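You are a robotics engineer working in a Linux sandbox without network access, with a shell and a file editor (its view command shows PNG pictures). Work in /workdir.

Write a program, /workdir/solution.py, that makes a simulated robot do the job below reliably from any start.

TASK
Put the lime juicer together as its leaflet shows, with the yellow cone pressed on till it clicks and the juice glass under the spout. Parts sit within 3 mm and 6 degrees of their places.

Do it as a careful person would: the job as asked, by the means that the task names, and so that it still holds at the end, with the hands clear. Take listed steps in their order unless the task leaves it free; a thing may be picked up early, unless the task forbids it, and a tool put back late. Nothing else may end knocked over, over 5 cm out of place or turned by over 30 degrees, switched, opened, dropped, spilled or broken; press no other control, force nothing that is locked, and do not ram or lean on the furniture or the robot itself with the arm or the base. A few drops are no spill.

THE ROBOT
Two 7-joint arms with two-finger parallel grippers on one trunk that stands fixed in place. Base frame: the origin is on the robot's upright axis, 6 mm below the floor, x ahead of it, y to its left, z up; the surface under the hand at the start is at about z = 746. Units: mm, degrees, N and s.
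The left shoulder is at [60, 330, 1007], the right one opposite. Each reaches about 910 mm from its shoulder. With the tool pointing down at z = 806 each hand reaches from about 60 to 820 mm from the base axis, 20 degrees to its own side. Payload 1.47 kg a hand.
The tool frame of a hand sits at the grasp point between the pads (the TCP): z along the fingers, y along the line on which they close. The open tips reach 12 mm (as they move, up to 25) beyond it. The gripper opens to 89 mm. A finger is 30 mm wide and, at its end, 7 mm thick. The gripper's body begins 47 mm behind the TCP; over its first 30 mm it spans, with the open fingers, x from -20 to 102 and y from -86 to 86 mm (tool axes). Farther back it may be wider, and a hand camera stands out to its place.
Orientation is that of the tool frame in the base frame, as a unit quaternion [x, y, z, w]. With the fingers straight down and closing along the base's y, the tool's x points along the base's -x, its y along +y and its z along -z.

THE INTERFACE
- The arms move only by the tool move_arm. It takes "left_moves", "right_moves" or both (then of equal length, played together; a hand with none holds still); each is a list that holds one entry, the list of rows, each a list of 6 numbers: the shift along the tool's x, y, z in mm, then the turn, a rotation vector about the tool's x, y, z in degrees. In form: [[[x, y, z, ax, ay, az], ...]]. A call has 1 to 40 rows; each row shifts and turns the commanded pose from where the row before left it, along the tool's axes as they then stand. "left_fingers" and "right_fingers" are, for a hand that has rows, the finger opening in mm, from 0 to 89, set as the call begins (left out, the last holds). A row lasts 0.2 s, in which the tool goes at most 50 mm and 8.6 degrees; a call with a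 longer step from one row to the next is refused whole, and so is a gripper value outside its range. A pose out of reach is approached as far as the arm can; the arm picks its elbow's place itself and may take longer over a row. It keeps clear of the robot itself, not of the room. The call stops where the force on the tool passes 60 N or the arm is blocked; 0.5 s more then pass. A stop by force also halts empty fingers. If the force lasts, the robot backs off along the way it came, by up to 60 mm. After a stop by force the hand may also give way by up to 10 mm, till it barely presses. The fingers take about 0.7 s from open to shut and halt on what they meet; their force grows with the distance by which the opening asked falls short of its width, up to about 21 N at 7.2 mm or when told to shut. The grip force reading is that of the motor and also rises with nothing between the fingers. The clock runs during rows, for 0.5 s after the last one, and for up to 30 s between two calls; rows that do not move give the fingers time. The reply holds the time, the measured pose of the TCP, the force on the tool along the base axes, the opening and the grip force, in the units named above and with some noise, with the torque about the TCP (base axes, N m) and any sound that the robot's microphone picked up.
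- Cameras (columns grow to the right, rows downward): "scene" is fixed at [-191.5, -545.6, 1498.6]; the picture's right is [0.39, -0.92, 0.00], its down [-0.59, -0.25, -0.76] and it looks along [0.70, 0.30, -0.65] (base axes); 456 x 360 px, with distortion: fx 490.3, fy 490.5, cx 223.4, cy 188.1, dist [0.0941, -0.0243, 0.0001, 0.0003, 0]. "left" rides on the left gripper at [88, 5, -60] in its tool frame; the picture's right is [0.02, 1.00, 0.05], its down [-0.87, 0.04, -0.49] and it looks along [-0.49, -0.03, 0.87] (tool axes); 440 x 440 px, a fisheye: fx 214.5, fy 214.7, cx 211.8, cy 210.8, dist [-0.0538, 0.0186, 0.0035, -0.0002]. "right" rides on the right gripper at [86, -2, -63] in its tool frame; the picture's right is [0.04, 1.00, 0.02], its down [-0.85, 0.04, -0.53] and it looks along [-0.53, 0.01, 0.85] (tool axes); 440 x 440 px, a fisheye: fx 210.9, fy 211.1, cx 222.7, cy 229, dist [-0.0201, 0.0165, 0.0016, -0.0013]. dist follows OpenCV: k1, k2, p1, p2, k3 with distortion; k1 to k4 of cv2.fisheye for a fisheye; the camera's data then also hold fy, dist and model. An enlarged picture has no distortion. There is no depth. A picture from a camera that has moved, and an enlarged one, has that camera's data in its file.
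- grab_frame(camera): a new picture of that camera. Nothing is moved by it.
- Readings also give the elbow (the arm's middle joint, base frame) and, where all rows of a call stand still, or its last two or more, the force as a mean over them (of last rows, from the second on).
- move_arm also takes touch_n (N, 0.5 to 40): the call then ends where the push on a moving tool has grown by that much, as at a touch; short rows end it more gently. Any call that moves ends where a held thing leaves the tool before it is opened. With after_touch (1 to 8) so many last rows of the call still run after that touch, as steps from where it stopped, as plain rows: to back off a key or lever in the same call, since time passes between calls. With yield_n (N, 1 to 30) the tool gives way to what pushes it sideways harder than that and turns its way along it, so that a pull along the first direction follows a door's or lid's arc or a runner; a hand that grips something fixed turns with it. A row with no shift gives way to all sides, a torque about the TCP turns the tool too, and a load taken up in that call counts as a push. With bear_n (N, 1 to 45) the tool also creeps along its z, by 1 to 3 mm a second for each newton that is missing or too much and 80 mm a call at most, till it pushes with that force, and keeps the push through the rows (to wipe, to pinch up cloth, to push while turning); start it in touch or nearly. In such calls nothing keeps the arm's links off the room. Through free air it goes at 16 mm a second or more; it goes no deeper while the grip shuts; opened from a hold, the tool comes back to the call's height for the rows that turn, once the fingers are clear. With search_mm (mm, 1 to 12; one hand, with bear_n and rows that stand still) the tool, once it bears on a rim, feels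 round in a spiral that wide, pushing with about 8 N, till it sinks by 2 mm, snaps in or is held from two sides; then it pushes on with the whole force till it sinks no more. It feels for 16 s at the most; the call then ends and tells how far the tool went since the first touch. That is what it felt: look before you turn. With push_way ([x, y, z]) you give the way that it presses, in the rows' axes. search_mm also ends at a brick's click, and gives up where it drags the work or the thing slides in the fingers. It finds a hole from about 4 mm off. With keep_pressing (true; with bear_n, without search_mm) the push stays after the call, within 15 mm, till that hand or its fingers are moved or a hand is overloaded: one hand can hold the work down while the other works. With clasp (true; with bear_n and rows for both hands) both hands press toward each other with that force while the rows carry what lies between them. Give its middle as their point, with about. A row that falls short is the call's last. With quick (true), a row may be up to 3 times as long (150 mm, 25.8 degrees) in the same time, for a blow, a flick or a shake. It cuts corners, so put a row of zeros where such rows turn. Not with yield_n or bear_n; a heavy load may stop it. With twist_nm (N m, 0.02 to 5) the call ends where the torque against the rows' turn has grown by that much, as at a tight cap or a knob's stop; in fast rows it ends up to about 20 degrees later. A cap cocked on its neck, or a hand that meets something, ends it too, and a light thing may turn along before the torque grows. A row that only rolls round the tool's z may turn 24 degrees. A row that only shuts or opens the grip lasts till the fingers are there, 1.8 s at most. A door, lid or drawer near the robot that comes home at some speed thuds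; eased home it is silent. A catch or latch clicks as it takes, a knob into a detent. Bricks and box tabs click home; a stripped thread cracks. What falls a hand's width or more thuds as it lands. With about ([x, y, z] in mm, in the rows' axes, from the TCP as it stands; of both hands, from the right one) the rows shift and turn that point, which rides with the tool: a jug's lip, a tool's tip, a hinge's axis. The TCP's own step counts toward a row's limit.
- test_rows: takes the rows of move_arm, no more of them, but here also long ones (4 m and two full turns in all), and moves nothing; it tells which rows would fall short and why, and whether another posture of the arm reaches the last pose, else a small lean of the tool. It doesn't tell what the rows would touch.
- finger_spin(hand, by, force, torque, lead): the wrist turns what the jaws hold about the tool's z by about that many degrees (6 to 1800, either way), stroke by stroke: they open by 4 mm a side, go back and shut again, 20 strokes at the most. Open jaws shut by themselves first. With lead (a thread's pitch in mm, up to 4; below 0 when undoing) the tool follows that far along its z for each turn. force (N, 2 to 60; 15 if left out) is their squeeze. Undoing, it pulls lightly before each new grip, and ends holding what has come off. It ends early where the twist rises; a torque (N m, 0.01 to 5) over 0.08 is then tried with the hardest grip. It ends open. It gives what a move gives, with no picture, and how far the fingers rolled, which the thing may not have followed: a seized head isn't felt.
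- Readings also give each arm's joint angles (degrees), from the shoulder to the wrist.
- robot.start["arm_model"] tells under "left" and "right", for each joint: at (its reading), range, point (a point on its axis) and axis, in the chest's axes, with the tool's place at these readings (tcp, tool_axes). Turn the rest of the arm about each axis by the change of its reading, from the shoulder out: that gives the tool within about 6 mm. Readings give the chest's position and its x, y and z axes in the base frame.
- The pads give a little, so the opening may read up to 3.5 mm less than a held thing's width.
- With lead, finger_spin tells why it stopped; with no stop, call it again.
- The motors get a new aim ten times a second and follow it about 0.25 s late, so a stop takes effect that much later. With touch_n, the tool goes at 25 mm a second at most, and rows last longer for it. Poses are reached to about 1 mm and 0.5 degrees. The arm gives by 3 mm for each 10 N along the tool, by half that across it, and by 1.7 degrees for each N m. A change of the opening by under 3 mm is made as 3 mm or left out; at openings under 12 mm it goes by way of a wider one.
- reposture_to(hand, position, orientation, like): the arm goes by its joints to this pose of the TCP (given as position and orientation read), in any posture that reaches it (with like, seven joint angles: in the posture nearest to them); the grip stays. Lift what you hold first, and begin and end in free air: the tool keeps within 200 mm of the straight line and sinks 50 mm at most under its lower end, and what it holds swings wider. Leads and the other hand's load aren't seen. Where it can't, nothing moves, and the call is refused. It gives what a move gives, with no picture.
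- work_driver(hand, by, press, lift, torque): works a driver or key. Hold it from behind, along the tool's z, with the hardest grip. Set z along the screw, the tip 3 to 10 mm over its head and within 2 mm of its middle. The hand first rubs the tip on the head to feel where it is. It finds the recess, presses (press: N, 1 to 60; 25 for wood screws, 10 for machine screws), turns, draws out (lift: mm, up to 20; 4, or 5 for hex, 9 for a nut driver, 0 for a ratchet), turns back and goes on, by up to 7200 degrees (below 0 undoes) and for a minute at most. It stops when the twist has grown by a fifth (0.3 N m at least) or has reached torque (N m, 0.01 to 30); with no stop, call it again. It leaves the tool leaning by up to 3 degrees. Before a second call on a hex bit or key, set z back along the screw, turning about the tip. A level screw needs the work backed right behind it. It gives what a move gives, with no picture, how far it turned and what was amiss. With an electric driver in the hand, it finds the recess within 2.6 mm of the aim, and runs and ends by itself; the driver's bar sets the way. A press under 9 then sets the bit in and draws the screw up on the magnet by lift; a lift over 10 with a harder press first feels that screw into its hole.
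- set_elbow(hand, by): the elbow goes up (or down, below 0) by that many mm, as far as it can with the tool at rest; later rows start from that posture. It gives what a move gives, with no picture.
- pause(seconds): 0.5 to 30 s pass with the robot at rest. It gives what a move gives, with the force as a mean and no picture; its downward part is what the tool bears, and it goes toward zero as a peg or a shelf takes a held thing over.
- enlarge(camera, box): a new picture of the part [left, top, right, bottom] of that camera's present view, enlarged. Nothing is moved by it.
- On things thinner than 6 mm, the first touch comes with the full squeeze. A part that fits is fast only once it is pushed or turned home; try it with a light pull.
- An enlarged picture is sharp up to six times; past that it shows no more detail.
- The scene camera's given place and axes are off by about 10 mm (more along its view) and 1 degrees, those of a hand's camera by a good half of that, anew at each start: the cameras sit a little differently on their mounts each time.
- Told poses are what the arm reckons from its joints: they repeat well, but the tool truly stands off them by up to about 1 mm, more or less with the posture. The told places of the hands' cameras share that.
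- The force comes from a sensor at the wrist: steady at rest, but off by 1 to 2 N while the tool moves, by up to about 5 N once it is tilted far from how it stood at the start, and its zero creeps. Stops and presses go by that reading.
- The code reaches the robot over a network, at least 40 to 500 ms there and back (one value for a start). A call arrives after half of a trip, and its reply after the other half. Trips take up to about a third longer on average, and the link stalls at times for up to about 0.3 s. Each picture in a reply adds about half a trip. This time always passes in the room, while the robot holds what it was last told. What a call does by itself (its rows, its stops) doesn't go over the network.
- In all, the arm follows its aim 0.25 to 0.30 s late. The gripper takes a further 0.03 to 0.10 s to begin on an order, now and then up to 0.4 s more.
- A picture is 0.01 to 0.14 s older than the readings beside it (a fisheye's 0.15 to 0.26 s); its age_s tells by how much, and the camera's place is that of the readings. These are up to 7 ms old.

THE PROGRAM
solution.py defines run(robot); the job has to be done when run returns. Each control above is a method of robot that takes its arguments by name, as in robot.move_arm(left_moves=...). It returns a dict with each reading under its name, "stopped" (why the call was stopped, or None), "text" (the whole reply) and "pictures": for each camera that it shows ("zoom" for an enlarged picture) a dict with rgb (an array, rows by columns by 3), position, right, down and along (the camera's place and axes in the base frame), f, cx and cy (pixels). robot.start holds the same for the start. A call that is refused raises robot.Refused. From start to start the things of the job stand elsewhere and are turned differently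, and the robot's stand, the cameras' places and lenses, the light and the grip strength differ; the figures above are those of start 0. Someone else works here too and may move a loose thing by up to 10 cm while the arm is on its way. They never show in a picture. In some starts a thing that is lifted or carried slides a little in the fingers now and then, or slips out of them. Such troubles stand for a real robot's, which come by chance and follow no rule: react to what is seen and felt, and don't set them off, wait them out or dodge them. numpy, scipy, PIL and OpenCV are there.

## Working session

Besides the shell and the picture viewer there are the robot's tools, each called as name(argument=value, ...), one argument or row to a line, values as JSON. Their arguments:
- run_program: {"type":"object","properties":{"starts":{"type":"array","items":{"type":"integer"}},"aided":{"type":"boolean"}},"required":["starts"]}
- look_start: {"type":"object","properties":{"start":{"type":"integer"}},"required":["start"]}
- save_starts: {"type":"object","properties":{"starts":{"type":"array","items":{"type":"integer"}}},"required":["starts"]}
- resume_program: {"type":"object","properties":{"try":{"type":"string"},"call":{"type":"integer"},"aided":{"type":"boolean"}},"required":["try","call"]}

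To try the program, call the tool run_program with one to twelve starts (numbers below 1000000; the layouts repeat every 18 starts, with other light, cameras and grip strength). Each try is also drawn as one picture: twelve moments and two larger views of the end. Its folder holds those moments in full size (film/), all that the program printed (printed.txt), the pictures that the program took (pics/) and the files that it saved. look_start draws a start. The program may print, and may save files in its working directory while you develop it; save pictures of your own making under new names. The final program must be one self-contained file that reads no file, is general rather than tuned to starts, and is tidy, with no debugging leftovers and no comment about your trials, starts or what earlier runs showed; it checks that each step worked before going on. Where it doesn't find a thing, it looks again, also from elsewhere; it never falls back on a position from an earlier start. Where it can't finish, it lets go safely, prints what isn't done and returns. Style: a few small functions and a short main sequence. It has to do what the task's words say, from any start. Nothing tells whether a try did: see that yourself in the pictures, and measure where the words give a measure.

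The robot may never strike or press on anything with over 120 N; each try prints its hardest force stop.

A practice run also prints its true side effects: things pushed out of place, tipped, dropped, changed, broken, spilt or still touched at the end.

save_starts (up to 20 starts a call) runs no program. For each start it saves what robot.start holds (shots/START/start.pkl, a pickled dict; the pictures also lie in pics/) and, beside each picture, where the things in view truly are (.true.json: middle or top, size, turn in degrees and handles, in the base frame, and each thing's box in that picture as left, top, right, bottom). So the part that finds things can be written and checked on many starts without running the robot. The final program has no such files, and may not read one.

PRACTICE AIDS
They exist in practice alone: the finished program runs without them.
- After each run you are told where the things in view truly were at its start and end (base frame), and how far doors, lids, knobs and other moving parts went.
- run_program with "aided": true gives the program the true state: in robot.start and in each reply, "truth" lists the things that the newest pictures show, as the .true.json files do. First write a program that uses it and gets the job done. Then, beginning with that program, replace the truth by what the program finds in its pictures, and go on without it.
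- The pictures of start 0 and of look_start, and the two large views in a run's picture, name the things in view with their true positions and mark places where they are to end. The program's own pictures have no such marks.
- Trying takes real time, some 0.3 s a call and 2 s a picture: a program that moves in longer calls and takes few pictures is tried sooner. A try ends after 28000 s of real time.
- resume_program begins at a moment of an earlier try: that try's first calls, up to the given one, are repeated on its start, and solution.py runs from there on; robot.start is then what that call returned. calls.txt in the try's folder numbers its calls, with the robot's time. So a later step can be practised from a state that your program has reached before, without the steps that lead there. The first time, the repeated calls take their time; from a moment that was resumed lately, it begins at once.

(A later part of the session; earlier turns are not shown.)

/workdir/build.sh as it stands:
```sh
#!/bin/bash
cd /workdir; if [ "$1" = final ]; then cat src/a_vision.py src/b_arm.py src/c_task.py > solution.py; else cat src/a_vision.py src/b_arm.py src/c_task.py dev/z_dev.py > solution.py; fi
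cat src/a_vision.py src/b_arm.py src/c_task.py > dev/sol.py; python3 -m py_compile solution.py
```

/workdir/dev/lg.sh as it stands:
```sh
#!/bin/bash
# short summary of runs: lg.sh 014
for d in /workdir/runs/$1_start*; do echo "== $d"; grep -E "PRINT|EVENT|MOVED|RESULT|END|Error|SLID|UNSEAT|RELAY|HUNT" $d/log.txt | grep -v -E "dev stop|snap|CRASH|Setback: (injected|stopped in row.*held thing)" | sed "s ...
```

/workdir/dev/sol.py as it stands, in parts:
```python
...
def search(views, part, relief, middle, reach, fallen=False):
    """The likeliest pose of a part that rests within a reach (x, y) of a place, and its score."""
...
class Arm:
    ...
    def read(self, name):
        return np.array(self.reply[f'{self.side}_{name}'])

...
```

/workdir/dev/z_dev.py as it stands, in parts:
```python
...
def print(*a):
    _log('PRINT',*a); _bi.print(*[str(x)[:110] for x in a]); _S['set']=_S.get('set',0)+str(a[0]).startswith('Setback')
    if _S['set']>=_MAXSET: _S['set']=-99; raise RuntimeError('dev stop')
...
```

run_program(
  starts=[3,8,13,15,16,2],
  aided=true,
)

```text
start 3: the program ran to its end; ended at 451 s after 211 calls; force stops 0; side effects: none; picture: runs/030_start3/film.png
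truly, at the start (base frame, mm): juicer base middle [548.0, -352.0, 811.0], turned -138.0 degrees; drip cup middle [388.0, -354.0, 759.0], turned 24.0 degrees; drip grid middle [435.0, -611.0, 758.0], turned 37.0 degrees; juice glass middle [380.0, -519.0, 785.0], turned -123.0 degrees; drive spindle middle [550.0, -221.0, 774.0], turned -128.0 degrees; juice bowl middle [702.0, -313.0, 771.0], turned -82.0 degrees; pulp sieve middle [522.0, -504.0, 766.0], turned -81.0 degrees; large cone middle [339.0, -444.0, 776.0], turned -39.0 degrees; dust cover middle [627.0, -121.0, 786.0], turned -97.0 degrees; small cone middle [801.0, -209.0, 770.0], turned -164.0 degrees; pudding sample middle [235.0, -573.0, 761.0], turned -119.0 degrees
truly, at the end (base frame, mm): juicer base middle [548.0, -352.0, 811.0], turned -138.0 degrees; drip cup middle [511.0, -310.0, 765.0], turned 76.0 degrees; drip grid middle [512.0, -309.0, 768.0], turned 44.0 degrees; juice glass middle [512.0, -310.0, 809.0], turned -91.0 degrees; juice bowl middle [565.0, -369.0, 883.0], turned -138.0 degrees; pulp sieve middle [576.0, -380.0, 902.0], turned -67.0 degrees; large cone middle [575.0, -381.0, 923.0], turned -25.0 degrees; dust cover middle [576.0, -381.0, 944.0], turned -123.0 degrees; small cone middle [574.0, -381.0, 914.0], turned 179.0 degrees; pudding sample middle [235.0, -573.0, 761.0], turned -119.0 degrees; cream pot middle [385.0, -692.0, 759.0], turned -77.0 degrees; water beaker middle [248.0, -666.0, 771.0], turned -150.0 degrees; draining board middle [545.0, -359.0, 747.0], turned -131.0 degrees; tasting spoon middle [451.0, -758.0, 747.0], turned -109.0 degrees
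The juicer is together.

start 8: the program ran to its end; ended at 473 s after 226 calls; force stops 0; side effects: none; picture: runs/030_start8/film.png
truly, at the start (base frame, mm): juicer base middle [620.0, -36.0, 798.0], turned -65.0 degrees; drip cup middle [534.0, -173.0, 747.0], turned -102.0 degrees; drip grid middle [778.0, -250.0, 746.0], turned 14.0 degrees; juice glass middle [649.0, -250.0, 773.0], turned -131.0 degrees; drive spindle middle [508.0, 70.0, 762.0], turned -178.0 degrees; juice bowl middle [666.0, 124.0, 759.0], turned -110.0 degrees; pulp sieve middle [718.0, -167.0, 754.0], turned -102.0 degrees; large cone middle [533.0, -253.0, 764.0], turned 157.0 degrees; dust cover middle [499.0, 172.0, 774.0], turned 151.0 degrees; small cone middle [651.0, 249.0, 758.0], turned 159.0 degrees; draining board middle [614.0, -17.0, 735.0], turned -79.0 degrees; pudding sample middle [546.0, -463.0, 751.0], turned -81.0 degrees; water beaker middle [650.0, -388.0, 762.0], turned -123.0 degrees; napkin middle [596.0, 471.0, 749.0], its own corners [[591.0, 539.0, 731.0], [509.0, 434.0, 734.0], [596.0, 343.0, 731.0], [673.0, 560.0, 732.0]], 29% lying open
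truly, at the end (base frame, mm): juicer base middle [620.0, -36.0, 798.0], turned -65.0 degrees; drip cup middle [569.0, -60.0, 753.0], turned -53.0 degrees; drip grid middle [569.0, -60.0, 756.0], turned 114.0 degrees; juice glass middle [569.0, -61.0, 796.0], turned -47.0 degrees; juice bowl middle [640.0, -27.0, 869.0], turned -65.0 degrees; pulp sieve middle [655.0, -21.0, 888.0], turned -110.0 degrees; large cone middle [654.0, -19.0, 909.0], turned 170.0 degrees; dust cover middle [654.0, -22.0, 930.0], turned 125.0 degrees; small cone middle [654.0, -20.0, 901.0], turned 133.0 degrees; lid middle [49.0, -611.0, 999.0], turned -64.0 degrees; sugar jar middle [49.0, -611.0, 947.0], turned -64.0 degrees; pudding sample middle [546.0, -463.0, 751.0], turned -81.0 degrees; napkin middle [596.0, 471.0, 749.0], its own corners [[591.0, 539.0, 731.0], [509.0, 434.0, 734.0], [596.0, 343.0, 731.0], [673.0, 560.0, 732.0]], 29% lying open
Setback: stopped in row 4 (right hand): the held thing left the tool; the commanded pose is now the measured o
The juicer is together.

start 13: the program ran to its end; ended at 668 s after 279 calls; force stops 0; side effects: none; picture: runs/030_start13/film.png
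truly, at the start (base frame, mm): juicer base middle [549.0, -143.0, 805.0], turned -90.0 degrees; drip cup middle [416.0, -214.0, 753.0], turned -84.0 degrees; drip grid middle [585.0, -445.0, 752.0], turned 118.0 degrees; juice glass middle [480.0, -372.0, 780.0], turned -175.0 degrees; drive spindle middle [464.0, -16.0, 768.0], turned 83.0 degrees; juice bowl middle [637.0, 7.0, 765.0], turned 129.0 degrees; pulp sieve middle [597.0, -294.0, 760.0], turned 73.0 degrees; large cone middle [382.0, -304.0, 770.0], turned -53.0 degrees; dust cover middle [486.0, 83.0, 781.0], turned 105.0 degrees; small cone middle [668.0, 121.0, 765.0], turned 134.0 degrees; cream pot middle [449.0, -486.0, 755.0], turned -103.0 degrees; water beaker middle [384.0, -561.0, 768.0], turned -108.0 degrees; pudding sample middle [281.0, -552.0, 757.0], turned -121.0 degrees; tasting spoon middle [518.0, -603.0, 742.0], turned -149.0 degrees; draining board middle [530.0, -137.0, 741.0], turned -101.0 degrees; tasting tray leaflet middle [778.0, -398.0, 865.0], turned -103.0 degrees
truly, at the end (base frame, mm): juicer base middle [549.0, -143.0, 805.0], turned -90.0 degrees; drip cup middle [492.0, -144.0, 759.0], turned -83.0 degrees; drip grid middle [492.0, -144.0, 762.0], turned -89.0 degrees; juice glass middle [491.0, -144.0, 803.0], turned -124.0 degrees; juice bowl middle [570.0, -144.0, 877.0], turned -91.0 degrees; pulp sieve middle [585.0, -144.0, 897.0], turned 94.0 degrees; large cone middle [587.0, -144.0, 917.0], turned -43.0 degrees; dust cover middle [586.0, -143.0, 938.0], turned 79.0 degrees; small cone middle [587.0, -144.0, 909.0], turned 115.0 degrees; water beaker middle [384.0, -561.0, 768.0], turned -108.0 degrees; pudding sample middle [281.0, -552.0, 757.0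], turned -121.0 degrees; cream pot middle [449.0, -486.0, 755.0], turned -103.0 degrees; tasting spoon middle [518.0, -603.0, 742.0], turned -149.0 degrees; napkin middle [636.0, 321.0, 755.0], its own corners [[654.0, 388.0, 736.0], [542.0, 315.0, 739.0], [595.0, 201.0, 736.0], [738.0, 381.0, 738.0]], 29% lying open
Setback: stopped in row 13 (right hand): the held thing left the tool; the commanded pose is now the measured 
The juicer is together.

start 15: the program ran to its end; ended at 460 s after 227 calls; force stops 0; side effects: none; picture: runs/030_start15/film.png
truly, at the start (base frame, mm): juicer base middle [527.0, -156.0, 800.0], turned -104.0 degrees; drip cup middle [413.0, -281.0, 750.0], turned 142.0 degrees; drip grid middle [600.0, -449.0, 750.0], turned -38.0 degrees; juice glass middle [496.0, -390.0, 776.0], turned -180.0 degrees; drive spindle middle [467.0, -55.0, 765.0], turned 81.0 degrees; juice bowl middle [600.0, -43.0, 762.0], turned 66.0 degrees; pulp sieve middle [595.0, -336.0, 757.0], turned 51.0 degrees; large cone middle [384.0, -354.0, 766.0], turned -87.0 degrees; dust cover middle [504.0, 70.0, 777.0], turned -50.0 degrees; small cone middle [659.0, 50.0, 761.0], turned 173.0 degrees; water beaker middle [366.0, -510.0, 763.0], turned -64.0 degrees; cream pot middle [429.0, -557.0, 751.0], turned -103.0 degrees; tasting spoon middle [543.0, -556.0, 740.0], turned -151.0 degrees; pudding sample middle [305.0, -561.0, 753.0], turned -142.0 degrees; tasting tray leaflet middle [775.0, -428.0, 875.0], turned -103.0 degrees; draining board middle [534.0, -170.0, 738.0], turned -99.0 degrees
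truly, at the end (base frame, mm): juicer base middle [527.0, -156.0, 800.0], turned -104.0 degrees; drip cup middle [475.0, -143.0, 756.0], turned 167.0 degrees; drip grid middle [474.0, -143.0, 759.0], turned 77.0 degrees; juice glass middle [474.0, -143.0, 798.0], turned -145.0 degrees; juice bowl middle [549.0, -162.0, 869.0], turned -103.0 degrees; pulp sieve middle [564.0, -166.0, 888.0], turned 68.0 degrees; large cone middle [564.0, -165.0, 907.0], turned -112.0 degrees; dust cover middle [564.0, -165.0, 928.0], turned -75.0 degrees; small cone middle [563.0, -165.0, 899.0], turned 167.0 degrees; water beaker middle [366.0, -510.0, 763.0], turned -64.0 degrees; pudding sample middle [305.0, -561.0, 753.0], turned -142.0 degrees; cream pot middle [429.0, -557.0, 751.0], turned -103.0 degrees; tasting spoon middle [543.0, -556.0, 740.0], turned -151.0 degrees; napkin middle [635.0, 291.0, 753.0], its own corners [[653.0, 357.0, 734.0], [541.0, 285.0, 737.0], [593.0, 170.0, 734.0], [737.0, 350.0, 736.0]], 29% lying open
The juicer is together.

start 16: the program ran to its end; ended at 445 s after 216 calls; force stops 0; side effects: none; picture: runs/030_start16/film.png
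truly, at the start (base frame, mm): juicer base middle [545.0, -135.0, 807.0], turned -108.0 degrees; drip cup middle [431.0, -241.0, 756.0], turned -2.0 degrees; drip grid middle [606.0, -420.0, 755.0], turned 177.0 degrees; juice glass middle [478.0, -363.0, 782.0], turned -19.0 degrees; drive spindle middle [496.0, -7.0, 771.0], turned -14.0 degrees; juice bowl middle [654.0, 8.0, 767.0], turned 73.0 degrees; pulp sieve middle [612.0, -307.0, 763.0], turned -87.0 degrees; large cone middle [399.0, -309.0, 772.0], turned 166.0 degrees; dust cover middle [506.0, 115.0, 783.0], turned 41.0 degrees; small cone middle [724.0, 100.0, 767.0], turned -129.0 degrees; draining board middle [560.0, -128.0, 743.0], turned -101.0 degrees; pudding sample middle [341.0, -455.0, 757.0], turned -146.0 degrees; water beaker middle [437.0, -474.0, 766.0], turned -88.0 degrees; napkin middle [620.0, 350.0, 758.0], its own corners [[630.0, 418.0, 739.0], [527.0, 333.0, 742.0], [593.0, 225.0, 739.0], [715.0, 420.0, 741.0]], 29% lying open
truly, at the end (base frame, mm): juicer base middle [545.0, -135.0, 807.0], turned -108.0 degrees; drip cup middle [493.0, -117.0, 762.0], turned 42.0 degrees; drip grid middle [493.0, -117.0, 764.0], turned -107.0 degrees; juice glass middle [493.0, -117.0, 805.0], turned 15.0 degrees; juice bowl middle [567.0, -142.0, 878.0], turned -107.0 degrees; pulp sieve middle [583.0, -146.0, 897.0], turned -75.0 degrees; large cone middle [582.0, -147.0, 917.0], turned -177.0 degrees; dust cover middle [583.0, -147.0, 938.0], turned 14.0 degrees; small cone middle [582.0, -147.0, 909.0], turned -165.0 degrees; water beaker middle [437.0, -474.0, 766.0], turned -88.0 degrees; pudding sample middle [341.0, -455.0, 757.0], turned -146.0 degrees; cream pot middle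 [488.0, -550.0, 755.0], turned -110.0 degrees; tasting spoon middle [573.0, -573.0, 744.0], turned -142.0 degrees; napkin middle [620.0, 350.0, 758.0], its own corners [[630.0, 418.0, 739.0], [527.0, 333.0, 742.0], [593.0, 225.0, 739.0], [715.0, 420.0, 741.0]], 29% lying open
The juicer is together.

start 2: the program ran to its end; ended at 630 s after 296 calls; force stops 0; side effects: none; picture: runs/030_start2/film.png
truly, at the start (base frame, mm): juicer base middle [508.0, -41.0, 805.0], turned -59.0 degrees; drip cup middle [430.0, -171.0, 754.0], turned -80.0 degrees; drip grid middle [669.0, -249.0, 753.0], turned 90.0 degrees; juice glass middle [557.0, -290.0, 780.0], turned 173.0 degrees; drive spindle middle [420.0, 59.0, 769.0], turned 101.0 degrees; juice bowl middle [555.0, 138.0, 766.0], turned -125.0 degrees; pulp sieve middle [617.0, -144.0, 761.0], turned -73.0 degrees; large cone middle [463.0, -278.0, 770.0], turned -99.0 degrees; dust cover middle [409.0, 182.0, 781.0], turned -79.0 degrees; small cone middle [581.0, 267.0, 765.0], turned -128.0 degrees; water beaker middle [474.0, -403.0, 767.0], turned -77.0 degrees; cream pot middle [549.0, -398.0, 755.0], turned -50.0 degrees; draining board middle [525.0, -28.0, 742.0], turned -79.0 degrees; pudding sample middle [419.0, -501.0, 757.0], turned -50.0 degrees; tasting spoon middle [680.0, -379.0, 743.0], turned -96.0 degrees
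truly, at the end (base frame, mm): juicer base middle [508.0, -41.0, 805.0], turned -59.0 degrees; drip cup middle [461.0, -69.0, 760.0], turned -91.0 degrees; drip grid middle [461.0, -70.0, 763.0], turned -63.0 degrees; juice glass middle [461.0, -69.0, 803.0], turned -123.0 degrees; juice bowl middle [528.0, -29.0, 876.0], turned -59.0 degrees; pulp sieve middle [542.0, -22.0, 895.0], turned -56.0 degrees; large cone middle [541.0, -22.0, 915.0], turned -71.0 degrees; dust cover middle [540.0, -22.0, 936.0], turned -100.0 degrees; small cone middle [540.0, -22.0, 907.0], turned -159.0 degrees; pudding sample middle [419.0, -501.0, 757.0], turned -50.0 degrees; napkin middle [470.0, 432.0, 756.0], its own corners [[465.0, 501.0, 737.0], [383.0, 395.0, 740.0], [471.0, 305.0, 737.0], [546.0, 522.0, 739.0]], 29% lying open; water beaker middle [474.0, -403.0, 767.0], turned -77.0 degrees; cream pot middle [549.0, -398.0, 755.0], turned -50.0 degrees
Setback: the drip grid is not where it should be.
Setback: stopped in row 7 (right hand): the held thing left the tool; the commanded pose is now the measured o
The juicer is together.
```

```bash
cd /workdir && dev/lg.sh 030 220
```

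```text
== /workdir/runs/030_start13
[202 484s] EVENT ['heard: thud', 'stopped in row 13 (right hand): the held thing left the tool
[236 570s] HUNT dust cover v61 0.92 [497.2  92.9 745.5] h-10.8 t0.0 ERR [ 1.2 -0.1 -0.2] yaw 0.0 truetilt 0
[259 626s] SLID dust cover v70 slid/firm/used [0.74, 0.67, 0.74] change [ 0.2 -0.2 -1.6  3.5 -0.3  0. ] [ 587.5 -140.1  954.5] h-40.2 t3.3 ERR [ 0.  -0.1  0.7] yaw 0.0 truetilt 4
[276 666s] PRINT The juicer is together.
[279 666s] RESULT OK cup 1.0 grid 1.0/1 spindle 1.1/3 glass 1.5 bowl 2.5/-1 sieve 2.6 cone 1.1 cone 1.2 cover 1.6
[279 666s] END cpu 74 views 76 low elbow 1178.0
== /workdir/runs/030_start15
[224 458s] PRINT The juicer is together.
[227 458s] RESULT OK cup 0.8 grid 0.3/1 spindle 0.3/-2 glass 0.3 bowl 0.7/1 sieve 1.7 cone 0.6 cone 1.5 cover 1.3
[227 458s] END cpu 57 views 61 low elbow 1124.0
== /workdir/runs/030_start16
[135 294s] SLID pulp sieve v38 slid/firm/used [0.76, 0.45, 0.76] change [-0.   0.3  4.8  1.7  1.7  0. ] [ 581.9 -145.8  920.8] h1.9 t2.6 ERR [-0.7  0.2 -1.7] yaw 0.0 truetilt 3
[213 444s] PRINT The juicer is together.
[216 444s] RESULT OK cup 1.4 grid 1.6/1 spindle 1.4/-2 glass 1.4 bowl 0.5/1 sieve 2.2 cone 1.1 cone 1.3 cover 2.2
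[216 444s] END cpu 55 views 57 low elbow 1139.9
== /workdir/runs/030_start2
[64 153s] PRINT Setback: the drip grid is not where it should be.
[93 234s] HUNT drip grid v29 0.94 [ 610.9 -270.4  746.3] h0.9 t0.0 ERR [-0.1 -0.4  0. ] yaw -0.1 truetilt 0
[134 310s] EVENT ['stopped in row 7 (right hand): the held thing left the tool
[164 390s] HUNT juice glass v50 0.73 [ 557.  -290.3  746.3] h11.4 t0.0 ERR [-0.  -0.3 -0.2] yaw 0.0 truetilt 0
[174 413s] SLID juice glass v56 slid/firm/used [0.53, 0.44, 0.53] change [-0.   0.3  2.4 -2.3 -0.2  0. ] [459.9 -66.5 789.9] h70.4 t2.5 ERR [-1.2  0.  -0.6] yaw 0.0 truetilt 3
[293 629s] PRINT The juicer is together.
[296 629s] RESULT OK cup 1.3 grid 1.0/-4 spindle 0.6/-1 glass 1.3 bowl 0.6/0 sieve 1.7 cone 0.7 cone 1.0 cover 0.9
[296 629s] END cpu 116 views 85 low elbow 1141.9
== /workdir/runs/030_start3
[79 190s] SLID drive spindle v24 slid/firm/used [0.74, 0.68, 0.74] change [-0.7  0.4  1.3  0.1  0.8 -0.5] [ 574.6 -379.9  872.7] h-47.2 t0.9 ERR [ 0.7 -0.4 -1.5] yaw -4.2 truetilt 0
[115 256s] SLID juice bowl v33 slid/firm/used [0.48, 0.34, 0.57] change [ 1.3  0.5  3.   0.4 -2.1  3.6] [ 574.8 -380.   930.2] h128.7 t2.0 ERR [ 0.1 -0.3 -0.3] yaw 0.7 truetilt 2
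[119 266s] SLID juice bowl v34 slid/firm/used [0.57, 0.45, 0.57] change [ 0.2  0.1  3.3 -0.2  0.4  0.3] [ 574.2 -380.   917.2] h131.8 t0.8 ERR [ 0.2  0.3 -0.4] yaw 0.8 truetilt 0
[171 373s] SLID orange cone v46 slid/firm/used [0.72, 0.62, 0.72] change [-1.8 -0.3  2.  -0.4  1.3 -0. ] [ 572.2 -380.9  955.8] h-27.8 t1.3 ERR [-1.3  0.1 -1.8] yaw 0.0 truetilt 0
[208 450s] PRINT The juicer is together.
[211 450s] RESULT OK cup 1.0 grid 2.2/2 spindle 1.1/2 glass 2.0 bowl 1.6/0 sieve 2.5 cone 1.0 cone 1.4 cover 2.4
[211 450s] END cpu 50 views 57 low elbow 1111.0
== /workdir/runs/030_start8
[54 146s] EVENT ['stopped in row 4 (right hand): the held thing left the tool
[91 213s] SLID drive spindle v28 slid/firm/used [0.73, 0.66, 0.75] change [-1.2  0.5  2.2 -0.7  0.4 10. ] [653.7 -20.  872.4] h15.1 t0.6 ERR [-0.1 -1.2 -1.3] yaw -2.9 truetilt 1
[223 472s] PRINT The juicer is together.
[226 472s] RESULT OK cup 0.5 grid 0.5/-1 spindle 0.3/3 glass 1.4 bowl 0.9/0 sieve 1.3 cone 0.8 cone 1.1 cover 2.0
[226 472s] END cpu 59 views 59 low elbow 1116.0
```

```bash
cd /workdir && for s in 3 13 16; do echo == $s; grep -E "seated (juice bowl|pulp|dust)|spot (juice bowl|pulp sieve|dust|juicer base)|lowered (juice bowl|pulp|dust)" runs/030_start$s/log.txt | awk -F'[][ ]' '$2>=100' | cut -c1-150; done
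```

```text
== 3
[104 234s]  spot juicer base v30 score 0.86 [ 574.3 -380.4  751.4] h132.3 t0.0 ERR [ 0.7  0.1 -0.3] yaw 0.3 truetilt 0
[108 240s]  spot juice bowl v31 score 0.90 [ 716.9 -310.8  751.4] h-172.6 t0.0 ERR [-0.2  0.1 -0.2] yaw -0.6 truetilt 0
[113 254s]  spot juicer base v32 score 0.48 [ 574.6 -380.2  751.4] h132.0 t0.0 ERR [ 0.9  0.3 -0.3] yaw 0.0 truetilt 0
[121 274s]  lowered juice bowl tries 2 [-0.4 -0.9  6.1]
[124 278s]  spot juice bowl v35 score 0.84 [ 574.3 -380.6  863.1] h131.1 t0.2 ERR [ 0.3 -0.1 -0.4] yaw 0.1 truetilt 0
[124 278s]  seated juice bowl [-0.1  0.4  0. ] t0.2
[128 287s]  spot pulp sieve v36 score 0.84 [ 522.2 -503.4  751.4] h-41.5 t0.0 ERR [0.2 0.6 0.1] yaw 0.0 truetilt 0
[133 298s]  spot juice bowl v37 score 0.80 [ 574.5 -380.6  863.1] h131.1 t0.2 ERR [ 0.5 -0.1 -0.4] yaw 0.1 truetilt 0
[137 307s]  lowered pulp sieve tries 1 [0.5 0.2 0.1]
[140 310s]  spot pulp sieve v39 score 0.76 [ 575.4 -380.5  887.6] h-27.7 t0.1 ERR [ 0.4 -0.6  0.3] yaw 0.0 truetilt 0
[140 310s]  seated pulp sieve [-0.6 -0.6  0. ] t0.1
[180 392s]  spot juicer base v48 score 0.83 [ 574.1 -380.3  751.4] h132.3 t0.0 ERR [ 0.4  0.2 -0.3] yaw 0.3 truetilt 0
[184 399s]  spot dust cover v49 score 0.73 [ 627.2 -121.   751.4] h-41.5 t0.0 ERR [0.2 0.  0.5] yaw 0.0 truetilt 0
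[189 411s]  spot pulp sieve v50 score 0.60 [ 575.2 -379.5  887.6] h-27.7 t0.1 ERR [0.2 0.4 0.3] yaw 0.0 truetilt 0
[194 422s]  lowered dust cover tries 1 [ 0.2 -0.2  1.1]
[197 426s]  spot dust cover v52 score 0.67 [ 575.6 -380.3  909. ] h-67.7 t0.1 ERR [-0.4  0.6  0.2] yaw 0.0 truetilt 0
[197 426s]  seated dust cover [-0.9 -0.1 -0. ] t0.1
[207 441s]  seated dust cover [-0.8 -0.1 -0.5] t0.2
== 13
[107 268s]  spot juicer base v31 score 0.88 [ 588.1 -143.3  745.6] h179.8 t0.0 ERR [ 0.6 -0.3  0. ] yaw -0.2 truetilt 0
[114 280s]  spot juicer base v33 score 0.84 [ 588.4 -143.3  745.6] h179.9 t0.0 ERR [ 0.9 -0.3  0.1] yaw -0.1 truetilt 0
[118 290s]  spot juice bowl v34 score 0.92 [625.4  -3.6 745.6] h38.6 t0.0 ERR [ 0.4 -0.9  0.1] yaw -0.4 truetilt 0
[123 306s]  spot juicer base v35 score 0.61 [ 587.7 -143.8  745.6] h179.8 t0.0 ERR [ 0.2 -0.8  0. ] yaw -0.2 truetilt 0
[127 317s]  lowered juice bowl tries 1 [ 0.8  0.1 -0. ]
[130 321s]  spot juice bowl v37 score 0.85 [ 588.3 -143.9  857.6] h178.9 t0.1 ERR [ 0.  -0.9  0.1] yaw -1.1 truetilt 0
[130 321s]  seated juice bowl [-0.7  0.2  0. ] t0.1
[134 330s]  spot pulp sieve v38 score 0.86 [ 597.2 -293.9  745.6] h-10.8 t0.0 ERR [0.2 0.1 0.3] yaw 0.0 truetilt 0
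[139 342s]  spot juice bowl v39 score 0.86 [ 588.  -143.8  857.6] h178.9 t0.1 ERR [ 0.7 -0.8  0.2] yaw -1.1 truetilt 0
[143 351s]  lowered pulp sieve tries 1 [ 0.2 -0.4 -0.4]
[146 355s]  spot pulp sieve v41 score 0.81 [ 588.1 -143.6  882.2] h10.0 t0.2 ERR [ 0.  -0.6 -0. ] yaw 0.0 truetilt 0
[146 355s]  seated pulp sieve [-0.1 -0.1  0. ] t0.2
[193 459s]  spot juicer base v50 score 0.83 [ 588.1 -143.6  745.6] h179.8 t0.0 ERR [ 0.6 -0.6  0. ] yaw -0.2 truetilt 0
[198 473s]  spot dust cover v51 score 0.83 [485.8  83.1 745.5] h-10.8 t0.0 ERR [-0.2  0.1 -0.2] yaw 0.0 truetilt 0
[216 517s]  spot juicer base v56 score 0.84 [ 588.6 -143.6  745.6] h179.8 t0.0 ERR [ 1.1 -0.6  0.1] yaw -0.2 truetilt 0
[240 583s]  spot dust cover v65 score 0.83 [496.7  92.9 745.6] h-10.8 t0.0 ERR [ 0.7 -0.1 -0.2] yaw 0.0 truetilt 0
[245 596s]  spot pulp sieve v66 score 0.70 [ 585.1 -144.6  882.2] h9.8 t0.2 ERR [ 0.1 -0.6 -0. ] yaw 0.0 truetilt 0
[262 636s]  lowered dust cover tries 4 [ 0.3 -2.8 -0.6]
[265 639s]  spot dust cover v71 score 0.81 [ 586.3 -143.1  903.7] h-40.2 t0.1 ERR [ 0.3 -0.2  0.9] yaw 0.0 truetilt 0
[265 639s]  seated dust cover [-0.5 -1.3  0. ] t0.1
[275 658s]  seated dust cover [-0.4 -1.2 -0. ] t0.0
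== 16
[101 226s]  spot juicer base v29 score 0.88 [ 580.9 -146.5  747. ] h162.1 t0.0 ERR [-0.2  0.3 -1.2] yaw 0.1 truetilt 0
[108 235s]  spot juicer base v31 score 0.83 [ 580.9 -146.3  747. ] h162.3 t0.0 ERR [-0.2  0.4 -1.2] yaw 0.3 truetilt 0
[112 244s]  spot juice bowl v32 score 0.89 [638.7  13.2 747. ] h-16.9 t0.0 ERR [-0.8  0.8 -0.7] yaw 0.1 truetilt 0
[117 260s]  spot juicer base v33 score 0.50 [ 580.4 -146.3  747. ] h162.2 t0.0 ERR [-0.8  0.5 -1.2] yaw 0.2 truetilt 0
[121 269s]  lowered juice bowl tries 1 [0.  0.1 0.2]
[124 272s]  spot juice bowl v35 score 0.80 [ 581.  -145.9  857.7] h162.6 t0.1 ERR [-0.5  0.5 -1. ] yaw -0.4 truetilt 0
[124 272s]  seated juice bowl [-0.4 -0.5  0. ] t0.1
[128 281s]  spot pulp sieve v36 score 0.91 [ 611.8 -306.4  747. ] h-11.0 t0.0 ERR [-0.2  0.6 -1.5] yaw 0.0 truetilt 0
[133 292s]  spot juice bowl v37 score 0.73 [ 581.2 -146.4  857.7] h107.3 t0.1 ERR [-0.3  0.  -1. ] yaw -55.7 truetilt 0
[137 300s]  lowered pulp sieve tries 1 [0.2 0.4 4.7]
[140 302s]  spot pulp sieve v39 score 0.83 [ 582.6 -146.3  882. ] h1.9 t0.1 ERR [-0.4 -0.3 -0.4] yaw 0.0 truetilt 0
[140 302s]  seated pulp sieve [-1.5 -0.5 -0. ] t0.1
[185 390s]  spot juicer base v48 score 0.76 [ 581.6 -146.3  747. ] h162.2 t0.0 ERR [ 0.5  0.5 -1.2] yaw 0.2 truetilt 0
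[189 398s]  spot dust cover v49 score 0.75 [505.1 115.1 747. ] h-11.0 t0.0 ERR [-0.9  0.1 -1.2] yaw 0.0 truetilt 0
[194 410s]  spot pulp sieve v50 score 0.62 [ 582.2 -145.1  882. ] h1.9 t0.1 ERR [-0.8  0.9 -0.4] yaw 0.0 truetilt 0
[199 420s]  lowered dust cover tries 1 [-0.1 -0.8  0.2]
[202 423s]  spot dust cover v52 score 0.71 [ 582.5 -145.6  903.2] h-37.7 t0.2 ERR [-0.4  1.4  0. ] yaw 0.0 truetilt 0
[202 423s]  seated dust cover [-0.5  0.1 -0. ] t0.2
[212 436s]  seated dust cover [-0.5  0.4 -0.7] t0.2
```

```bash
cd /workdir && cp -r src/. src_v3/ && python3 - <<'EOF'
import glob,re
n=0
for d in sorted(glob.glob('runs/0*_start*')):
    try: L=open(d+'/log.txt').read().split('\n')
    except: continue
    if not any('RESULT' in l for l in L): continue
    inj=any('EVENT DROP' in l for l in L)
    n+=not inj
    part=None
    for i,l in enumerate(L):
        m=re.search(r'PLAN (?:RELAY )?(\w+ \w+)',l)
        if m: part=m.group(1)
        if 'EVENT' in l and 'held thing left' in l:
            row=re.search(r'row (\d+)',l).group(1)
            mv=[x for x in L[:i] if '   mv' in x][-2:]
            pos=[re.search(r'mv \w (\w+) \[([^\]]*)\]',x).groups() for x in mv]
            h=[x for x in L[i:] if 'HUNT' in x][:1]
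            res=[x for x in L if 'RESULT' in x][0].split('RESULT')[1][:6]
            import numpy as np
            p=[np.array(q[1].split(),float) for q in pos]
            print(d[5:],'inj' if inj else '',part,'row',row,'of',pos[1][0],np.round(p[1]-p[0]),'thud' in l,re.search(r'truetilt \d+',h[0]).group(0) if h and 'truetilt' in h[0] else '',res)
print(n)
EOF
```

```text
Traceback (most recent call last):
  File "<stdin>", line 20, in <module>
ValueError: could not convert string to float: '387.5,'
```

```bash
cd /workdir && cat > dev/slips.py <<'EOF'
import glob,re
import numpy as np
n=0
for d in sorted(glob.glob('/workdir/runs/0*_start*')):
    try: L=open(d+'/log.txt').read().split('\n')
    except: continue
    if not any('RESULT' in l for l in L): continue
    inj=any('EVENT DROP' in l for l in L)
    n+=not inj
    part=None
    for i,l in enumerate(L):
        m=re.search(r'PLAN (?:RELAY )?(\w+ \w+)',l)
        if m: part=m.group(1)
        if 'EVENT' in l and 'held thing left' in l and 'DROP' not in ''.join(L[i-2:i+2]):
            row=re.search(r'row (\d+)',l); row=row and row.group(1)
            mv=[x for x in L[:i] if '   mv' in x][-2:]
            pos=[re.search(r'mv \w (\w+) \[([^\]]*)\]',x).groups() for x in mv]
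            h=[x for x in L[i:] if 'HUNT' in x][:1]
            res=[x for x in L if 'RESULT' in x][0].split('RESULT')[1][:6]
            p=[np.array(q[1].replace(',',' ').split(),float) for q in pos]
            print(d[14:],'inj' if inj else '',part,'row',row,'of',pos[1][0],np.round(p[1]-p[0]),'thud' in l,re.search(r'truetilt \d+',h[0]).group(0) if h and 'truetilt' in h[0] else '',res)
print(n)
EOF
python3 dev/slips.py
```

```text
014_start3  drip cup row 34 of 36 [122.  45.  92.] True   BAD 8
018_start6  drive spindle row 3 of 3 [  0.   0. -39.] False   BAD 7
018_start8  yellow cone row 4 of 18 [ -0.  -1. 104.] False   BAD 3
019_start8  drip cup row 4 of 16 [-1. -0. 21.] False truetilt 0  OK cu
019_start8  drip grid row 9 of 22 [-28.  18.  92.] False truetilt 0  OK cu
023_start31  drip cup row 7 of 16 [ 0. -0. 85.] False truetilt 0  BAD 8
023_start31  drip cup row 4 of 4 [  3.   0. -59.] False truetilt 0  BAD 8
026_start24 inj drip grid row 16 of 24 [-53. 154. 140.] True truetilt 0  BAD 3
026_start31 inj drip grid row 13 of 29 [-16.  64. 145.] True truetilt 0  BAD 3
026_start31 inj drip grid row 6 of 26 [-0.  2. 79.] False truetilt 0  BAD 3
030_start13  dust cover row 13 of 22 [  8. -22. 243.] True truetilt 0  OK cu
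030_start2  juice glass row 7 of 18 [-0. -0. 92.] False truetilt 0  OK cu
030_start8  drip cup row 4 of 5 [  2.  -0. -49.] False   OK cu
38
```

```bash
cd /workdir && ./build.sh final && awk 'length>120{print FILENAME": "FNR": "length}' src/*.py | wc -l; awk 'length>120{print FILENAME":"FNR": "$0}' src/*.py; python3 -m pyflakes solution.py 2>&1 | head; python3 - <<'EOF'
import ast,re,collections
s=open('/workdir/solution.py').read(); t=ast.parse(s)
w=collections.Counter(re.findall(r'\w+',s))
for n in ast.walk(t):
    if isinstance(n,(ast.FunctionDef,ast.ClassDef)) and w[n.name]<2: print('unused',n.name)
    if isinstance(n,ast.FunctionDef) and n.end_lineno-n.lineno>22: print('long',n.name,n.end_lineno-n.lineno)
for n in t.body:
    if isinstance(n,ast.Assign) and w[n.targets[0].id]<2: print('unused',n.targets[0].id)
EOF
```

```text
22
src/a_vision.py:191:             [(57.25, 120.3), (52.3, 120.3), (57.4, 89.3), (57.4, 83.4)], [(54, 115)], period=360, annex=(135, 39.3, 12.9),
src/a_vision.py:198: GRID = Part('drip grid', [(0, 0), (25.2, 0), (25.2, 13.8), (0, 13.8)], [(25.3, 13.8), (25.3, 0)], [(22.5, 14)], period=180,
src/a_vision.py:205: SPINDLE = Spindle('drive spindle', [(0, 0), (3.9, 0), (3.9, 7), (3.9, 13.3), (7, 13.3), (7.9, 14.3), (7.9, 45.3), (7, 46.4),
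src/a_vision.py:208:                   marks=[line((3.95, -3.5, 1), (3.95, 3.5, 1), 12), *[line((3.95, y, 2), (3.95, y, 8), 4) for y in (3.95, -3.95)]],
src/a_vision.py:221: SMALL_CONE = Part('yellow cone', [(0, 0), (28.6, 0), (28.6, 3.2), (20, 3.2), (20, 16), (16, 27), (10, 35), (4, 38.5), (0, 38.5)],
src/a_vision.py:224: LARGE_CONE = Part('orange cone', [(24, 0), (28.6, 0), (28.3, 14), (24, 30), (17, 41), (6, 49.4), (0, 49.4), (0, 35), (24, 12)],
src/a_vision.py:227: COVER = Part('dust cover', [(0, 0), (65.6, 0), (65.6, 10.9), (61, 30.4), (40.8, 55.8), (9.7, 55.8), (11.8, 69), (10, 71.3), (0, 71.3)],
src/a_vision.py:228:              [(65.4, 0), (65.6, 10.9), (57.6, 7.9), (40.8, 55.8), (9.7, 55.8), (11.8, 69), (10, 71.3)], [(7, 68)], hue=86, clear=56,
src/a_vision.py:343:     """The pose turned about its axis to where the part's marks show best; if they show nowhere, to where they are hidden."""
src/a_vision.py:483:             self.maps[margin] = cv2.dilate(self.maps[0], cv2.getStructuringElement(cv2.MORPH_ELLIPSE, (margin + 1,) * 2))
src/b_arm.py:43:                    (8, half + 50, -55), (22, 50, -50), (25, 0, -50), (25, 45, -77), (47, 25, -77), (47, 35, -170), (47, 40, -280)]
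src/b_arm.py:67:         return pose(*self.read('position') + self.offset, *Rotation.from_quat(self.read('orientation')).as_rotvec(degrees=True))
src/b_arm.py:111:             poses += [pose(*start[:3, 3] + shift * t, rz=spin * t) @ pose(0, 0, 0, *six(start)[3:]) @ pose(0, 0, 0, *rest * t)
src/c_task.py:57:         return places[np.argmax(np.minimum(room, 120) - abs(norm(places[:, :2, 3] - arm.shoulder[:2], axis=1) - 490) / 4)]
src/c_task.py:69:         return arm.look((T @ pose(out, 0, part.height * .6))[:3, 3], np.hypot(part.radius, part.height / 2) + out + 12, near)
src/c_task.py:171:     base, size, mount = fit(views, BASE, deck @ pose(z=-DECK * Part.size), (20, 20, 0, 0, 0, 3, .04, 6, 6, 6, .7, .7, .7),
src/c_task.py:234:     all_over = sorted(bench.board @ shifted(pose(), (-110, 80), (-285, -95, 95, 285)), key=lambda T: norm((T - last)[:2, 3]))
src/c_task.py:337:     """For each lean of the fingers, the arm's easiest way to take a part from T to its seat, or to a place on the board.
src/c_task.py:360:         put_cost = crowding(relief, raised(puts, part.drop + 1), part.width + 13) + [strain(tool, lookout(part, tool)) for tool in puts]
src/c_task.py:520:     """Makes the move planned for a part, unless it turns out to be in its seat; gives the pose in which it then shows."""
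src/c_task.py:561:     options = [(arm, fingertips(tip, facing, lean)) for arm, lean, facing in product(bench.workers, span(15, 5), span(180, 15))]
src/c_task.py:562:     arm, tool = min(options, key=lambda o: o[0].strain(raised(o[1], 15)) + (180 - tilt(o[1])) / 3 + o[0].stretch(o[1]) / 500)
python3.13: No module named pyflakes
long fit 37
long moves 33
unused run
```

```bash
cd /workdir && sed -n 290,308p src/c_task.py && cp dev/sol.py /tmp/sol_before.py && cat dev/t_plan2.py | head -40
```

```text
FACINGS = np.arange(0, 360, 10)
TURNS = np.array([pose(rz=facing) for facing in FACINGS])
Move = namedtuple('Move', 'cost arm take put to_seat opening')


def grip_pose(part, lean, side=1):
    """The tool's pose in the axes of the gripped part; with a lean of over 90 degrees it comes from the part's foot."""
    sine, cosine = abs(np.sin(np.radians(lean))), abs(np.cos(np.radians(lean)))
    if abs(lean) <= 90:
        height = max(part.tips * part.size + 11 * sine, part.brim + 15 * sine)
    else:
        height = min(part.height - 6, part.tips + 14) - 11 * sine
    past_axis = 11 * min(1, abs(lean) / 45) ** 2
    if abs(lean) > 35:        # the tips must stay off the table under a lying part
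        past_axis = min(past_axis - part.brim, part.width / 2 - 2 - 15 * cosine)
    return (pose(past_axis * np.sign(lean), side * part.aside * part.size, height) @ DOWN
            @ pose(ry=lean) @ pose(z=-tip_length(part.width * part.size)))

from t_plan import *
b=mk(6); Part.size=1.01; b.base=pose(603.9,14.1,751.5,rz=162.4); b.board=pose(556,33,751.5,rz=-7.4)
b.loose={COVER:pose(486,257,751.5)}
rest=lambda p,T:b.relief().dropped(T[None],p.skin(2))[0]
for part,T in [(SMALL_CONE,rest(SMALL_CONE,pose(703,269,rz=a)@pose(ry=119))) for a in (0,90,180,270)]+[(LARGE_CONE,rest(LARGE_CONE,pose(450,-70,ry=180))),(CUP,rest(CUP,pose(450,-70,rx=180)))]:
    for _ in range(4):
        try: r,held=show(b,part,T)
        except Trouble as e: print(e); break
        if r.to_seat: break
        T=r.put@held
        if tilt(T)<50: T=pose(*T[:2,3],751.5)
    print()
```

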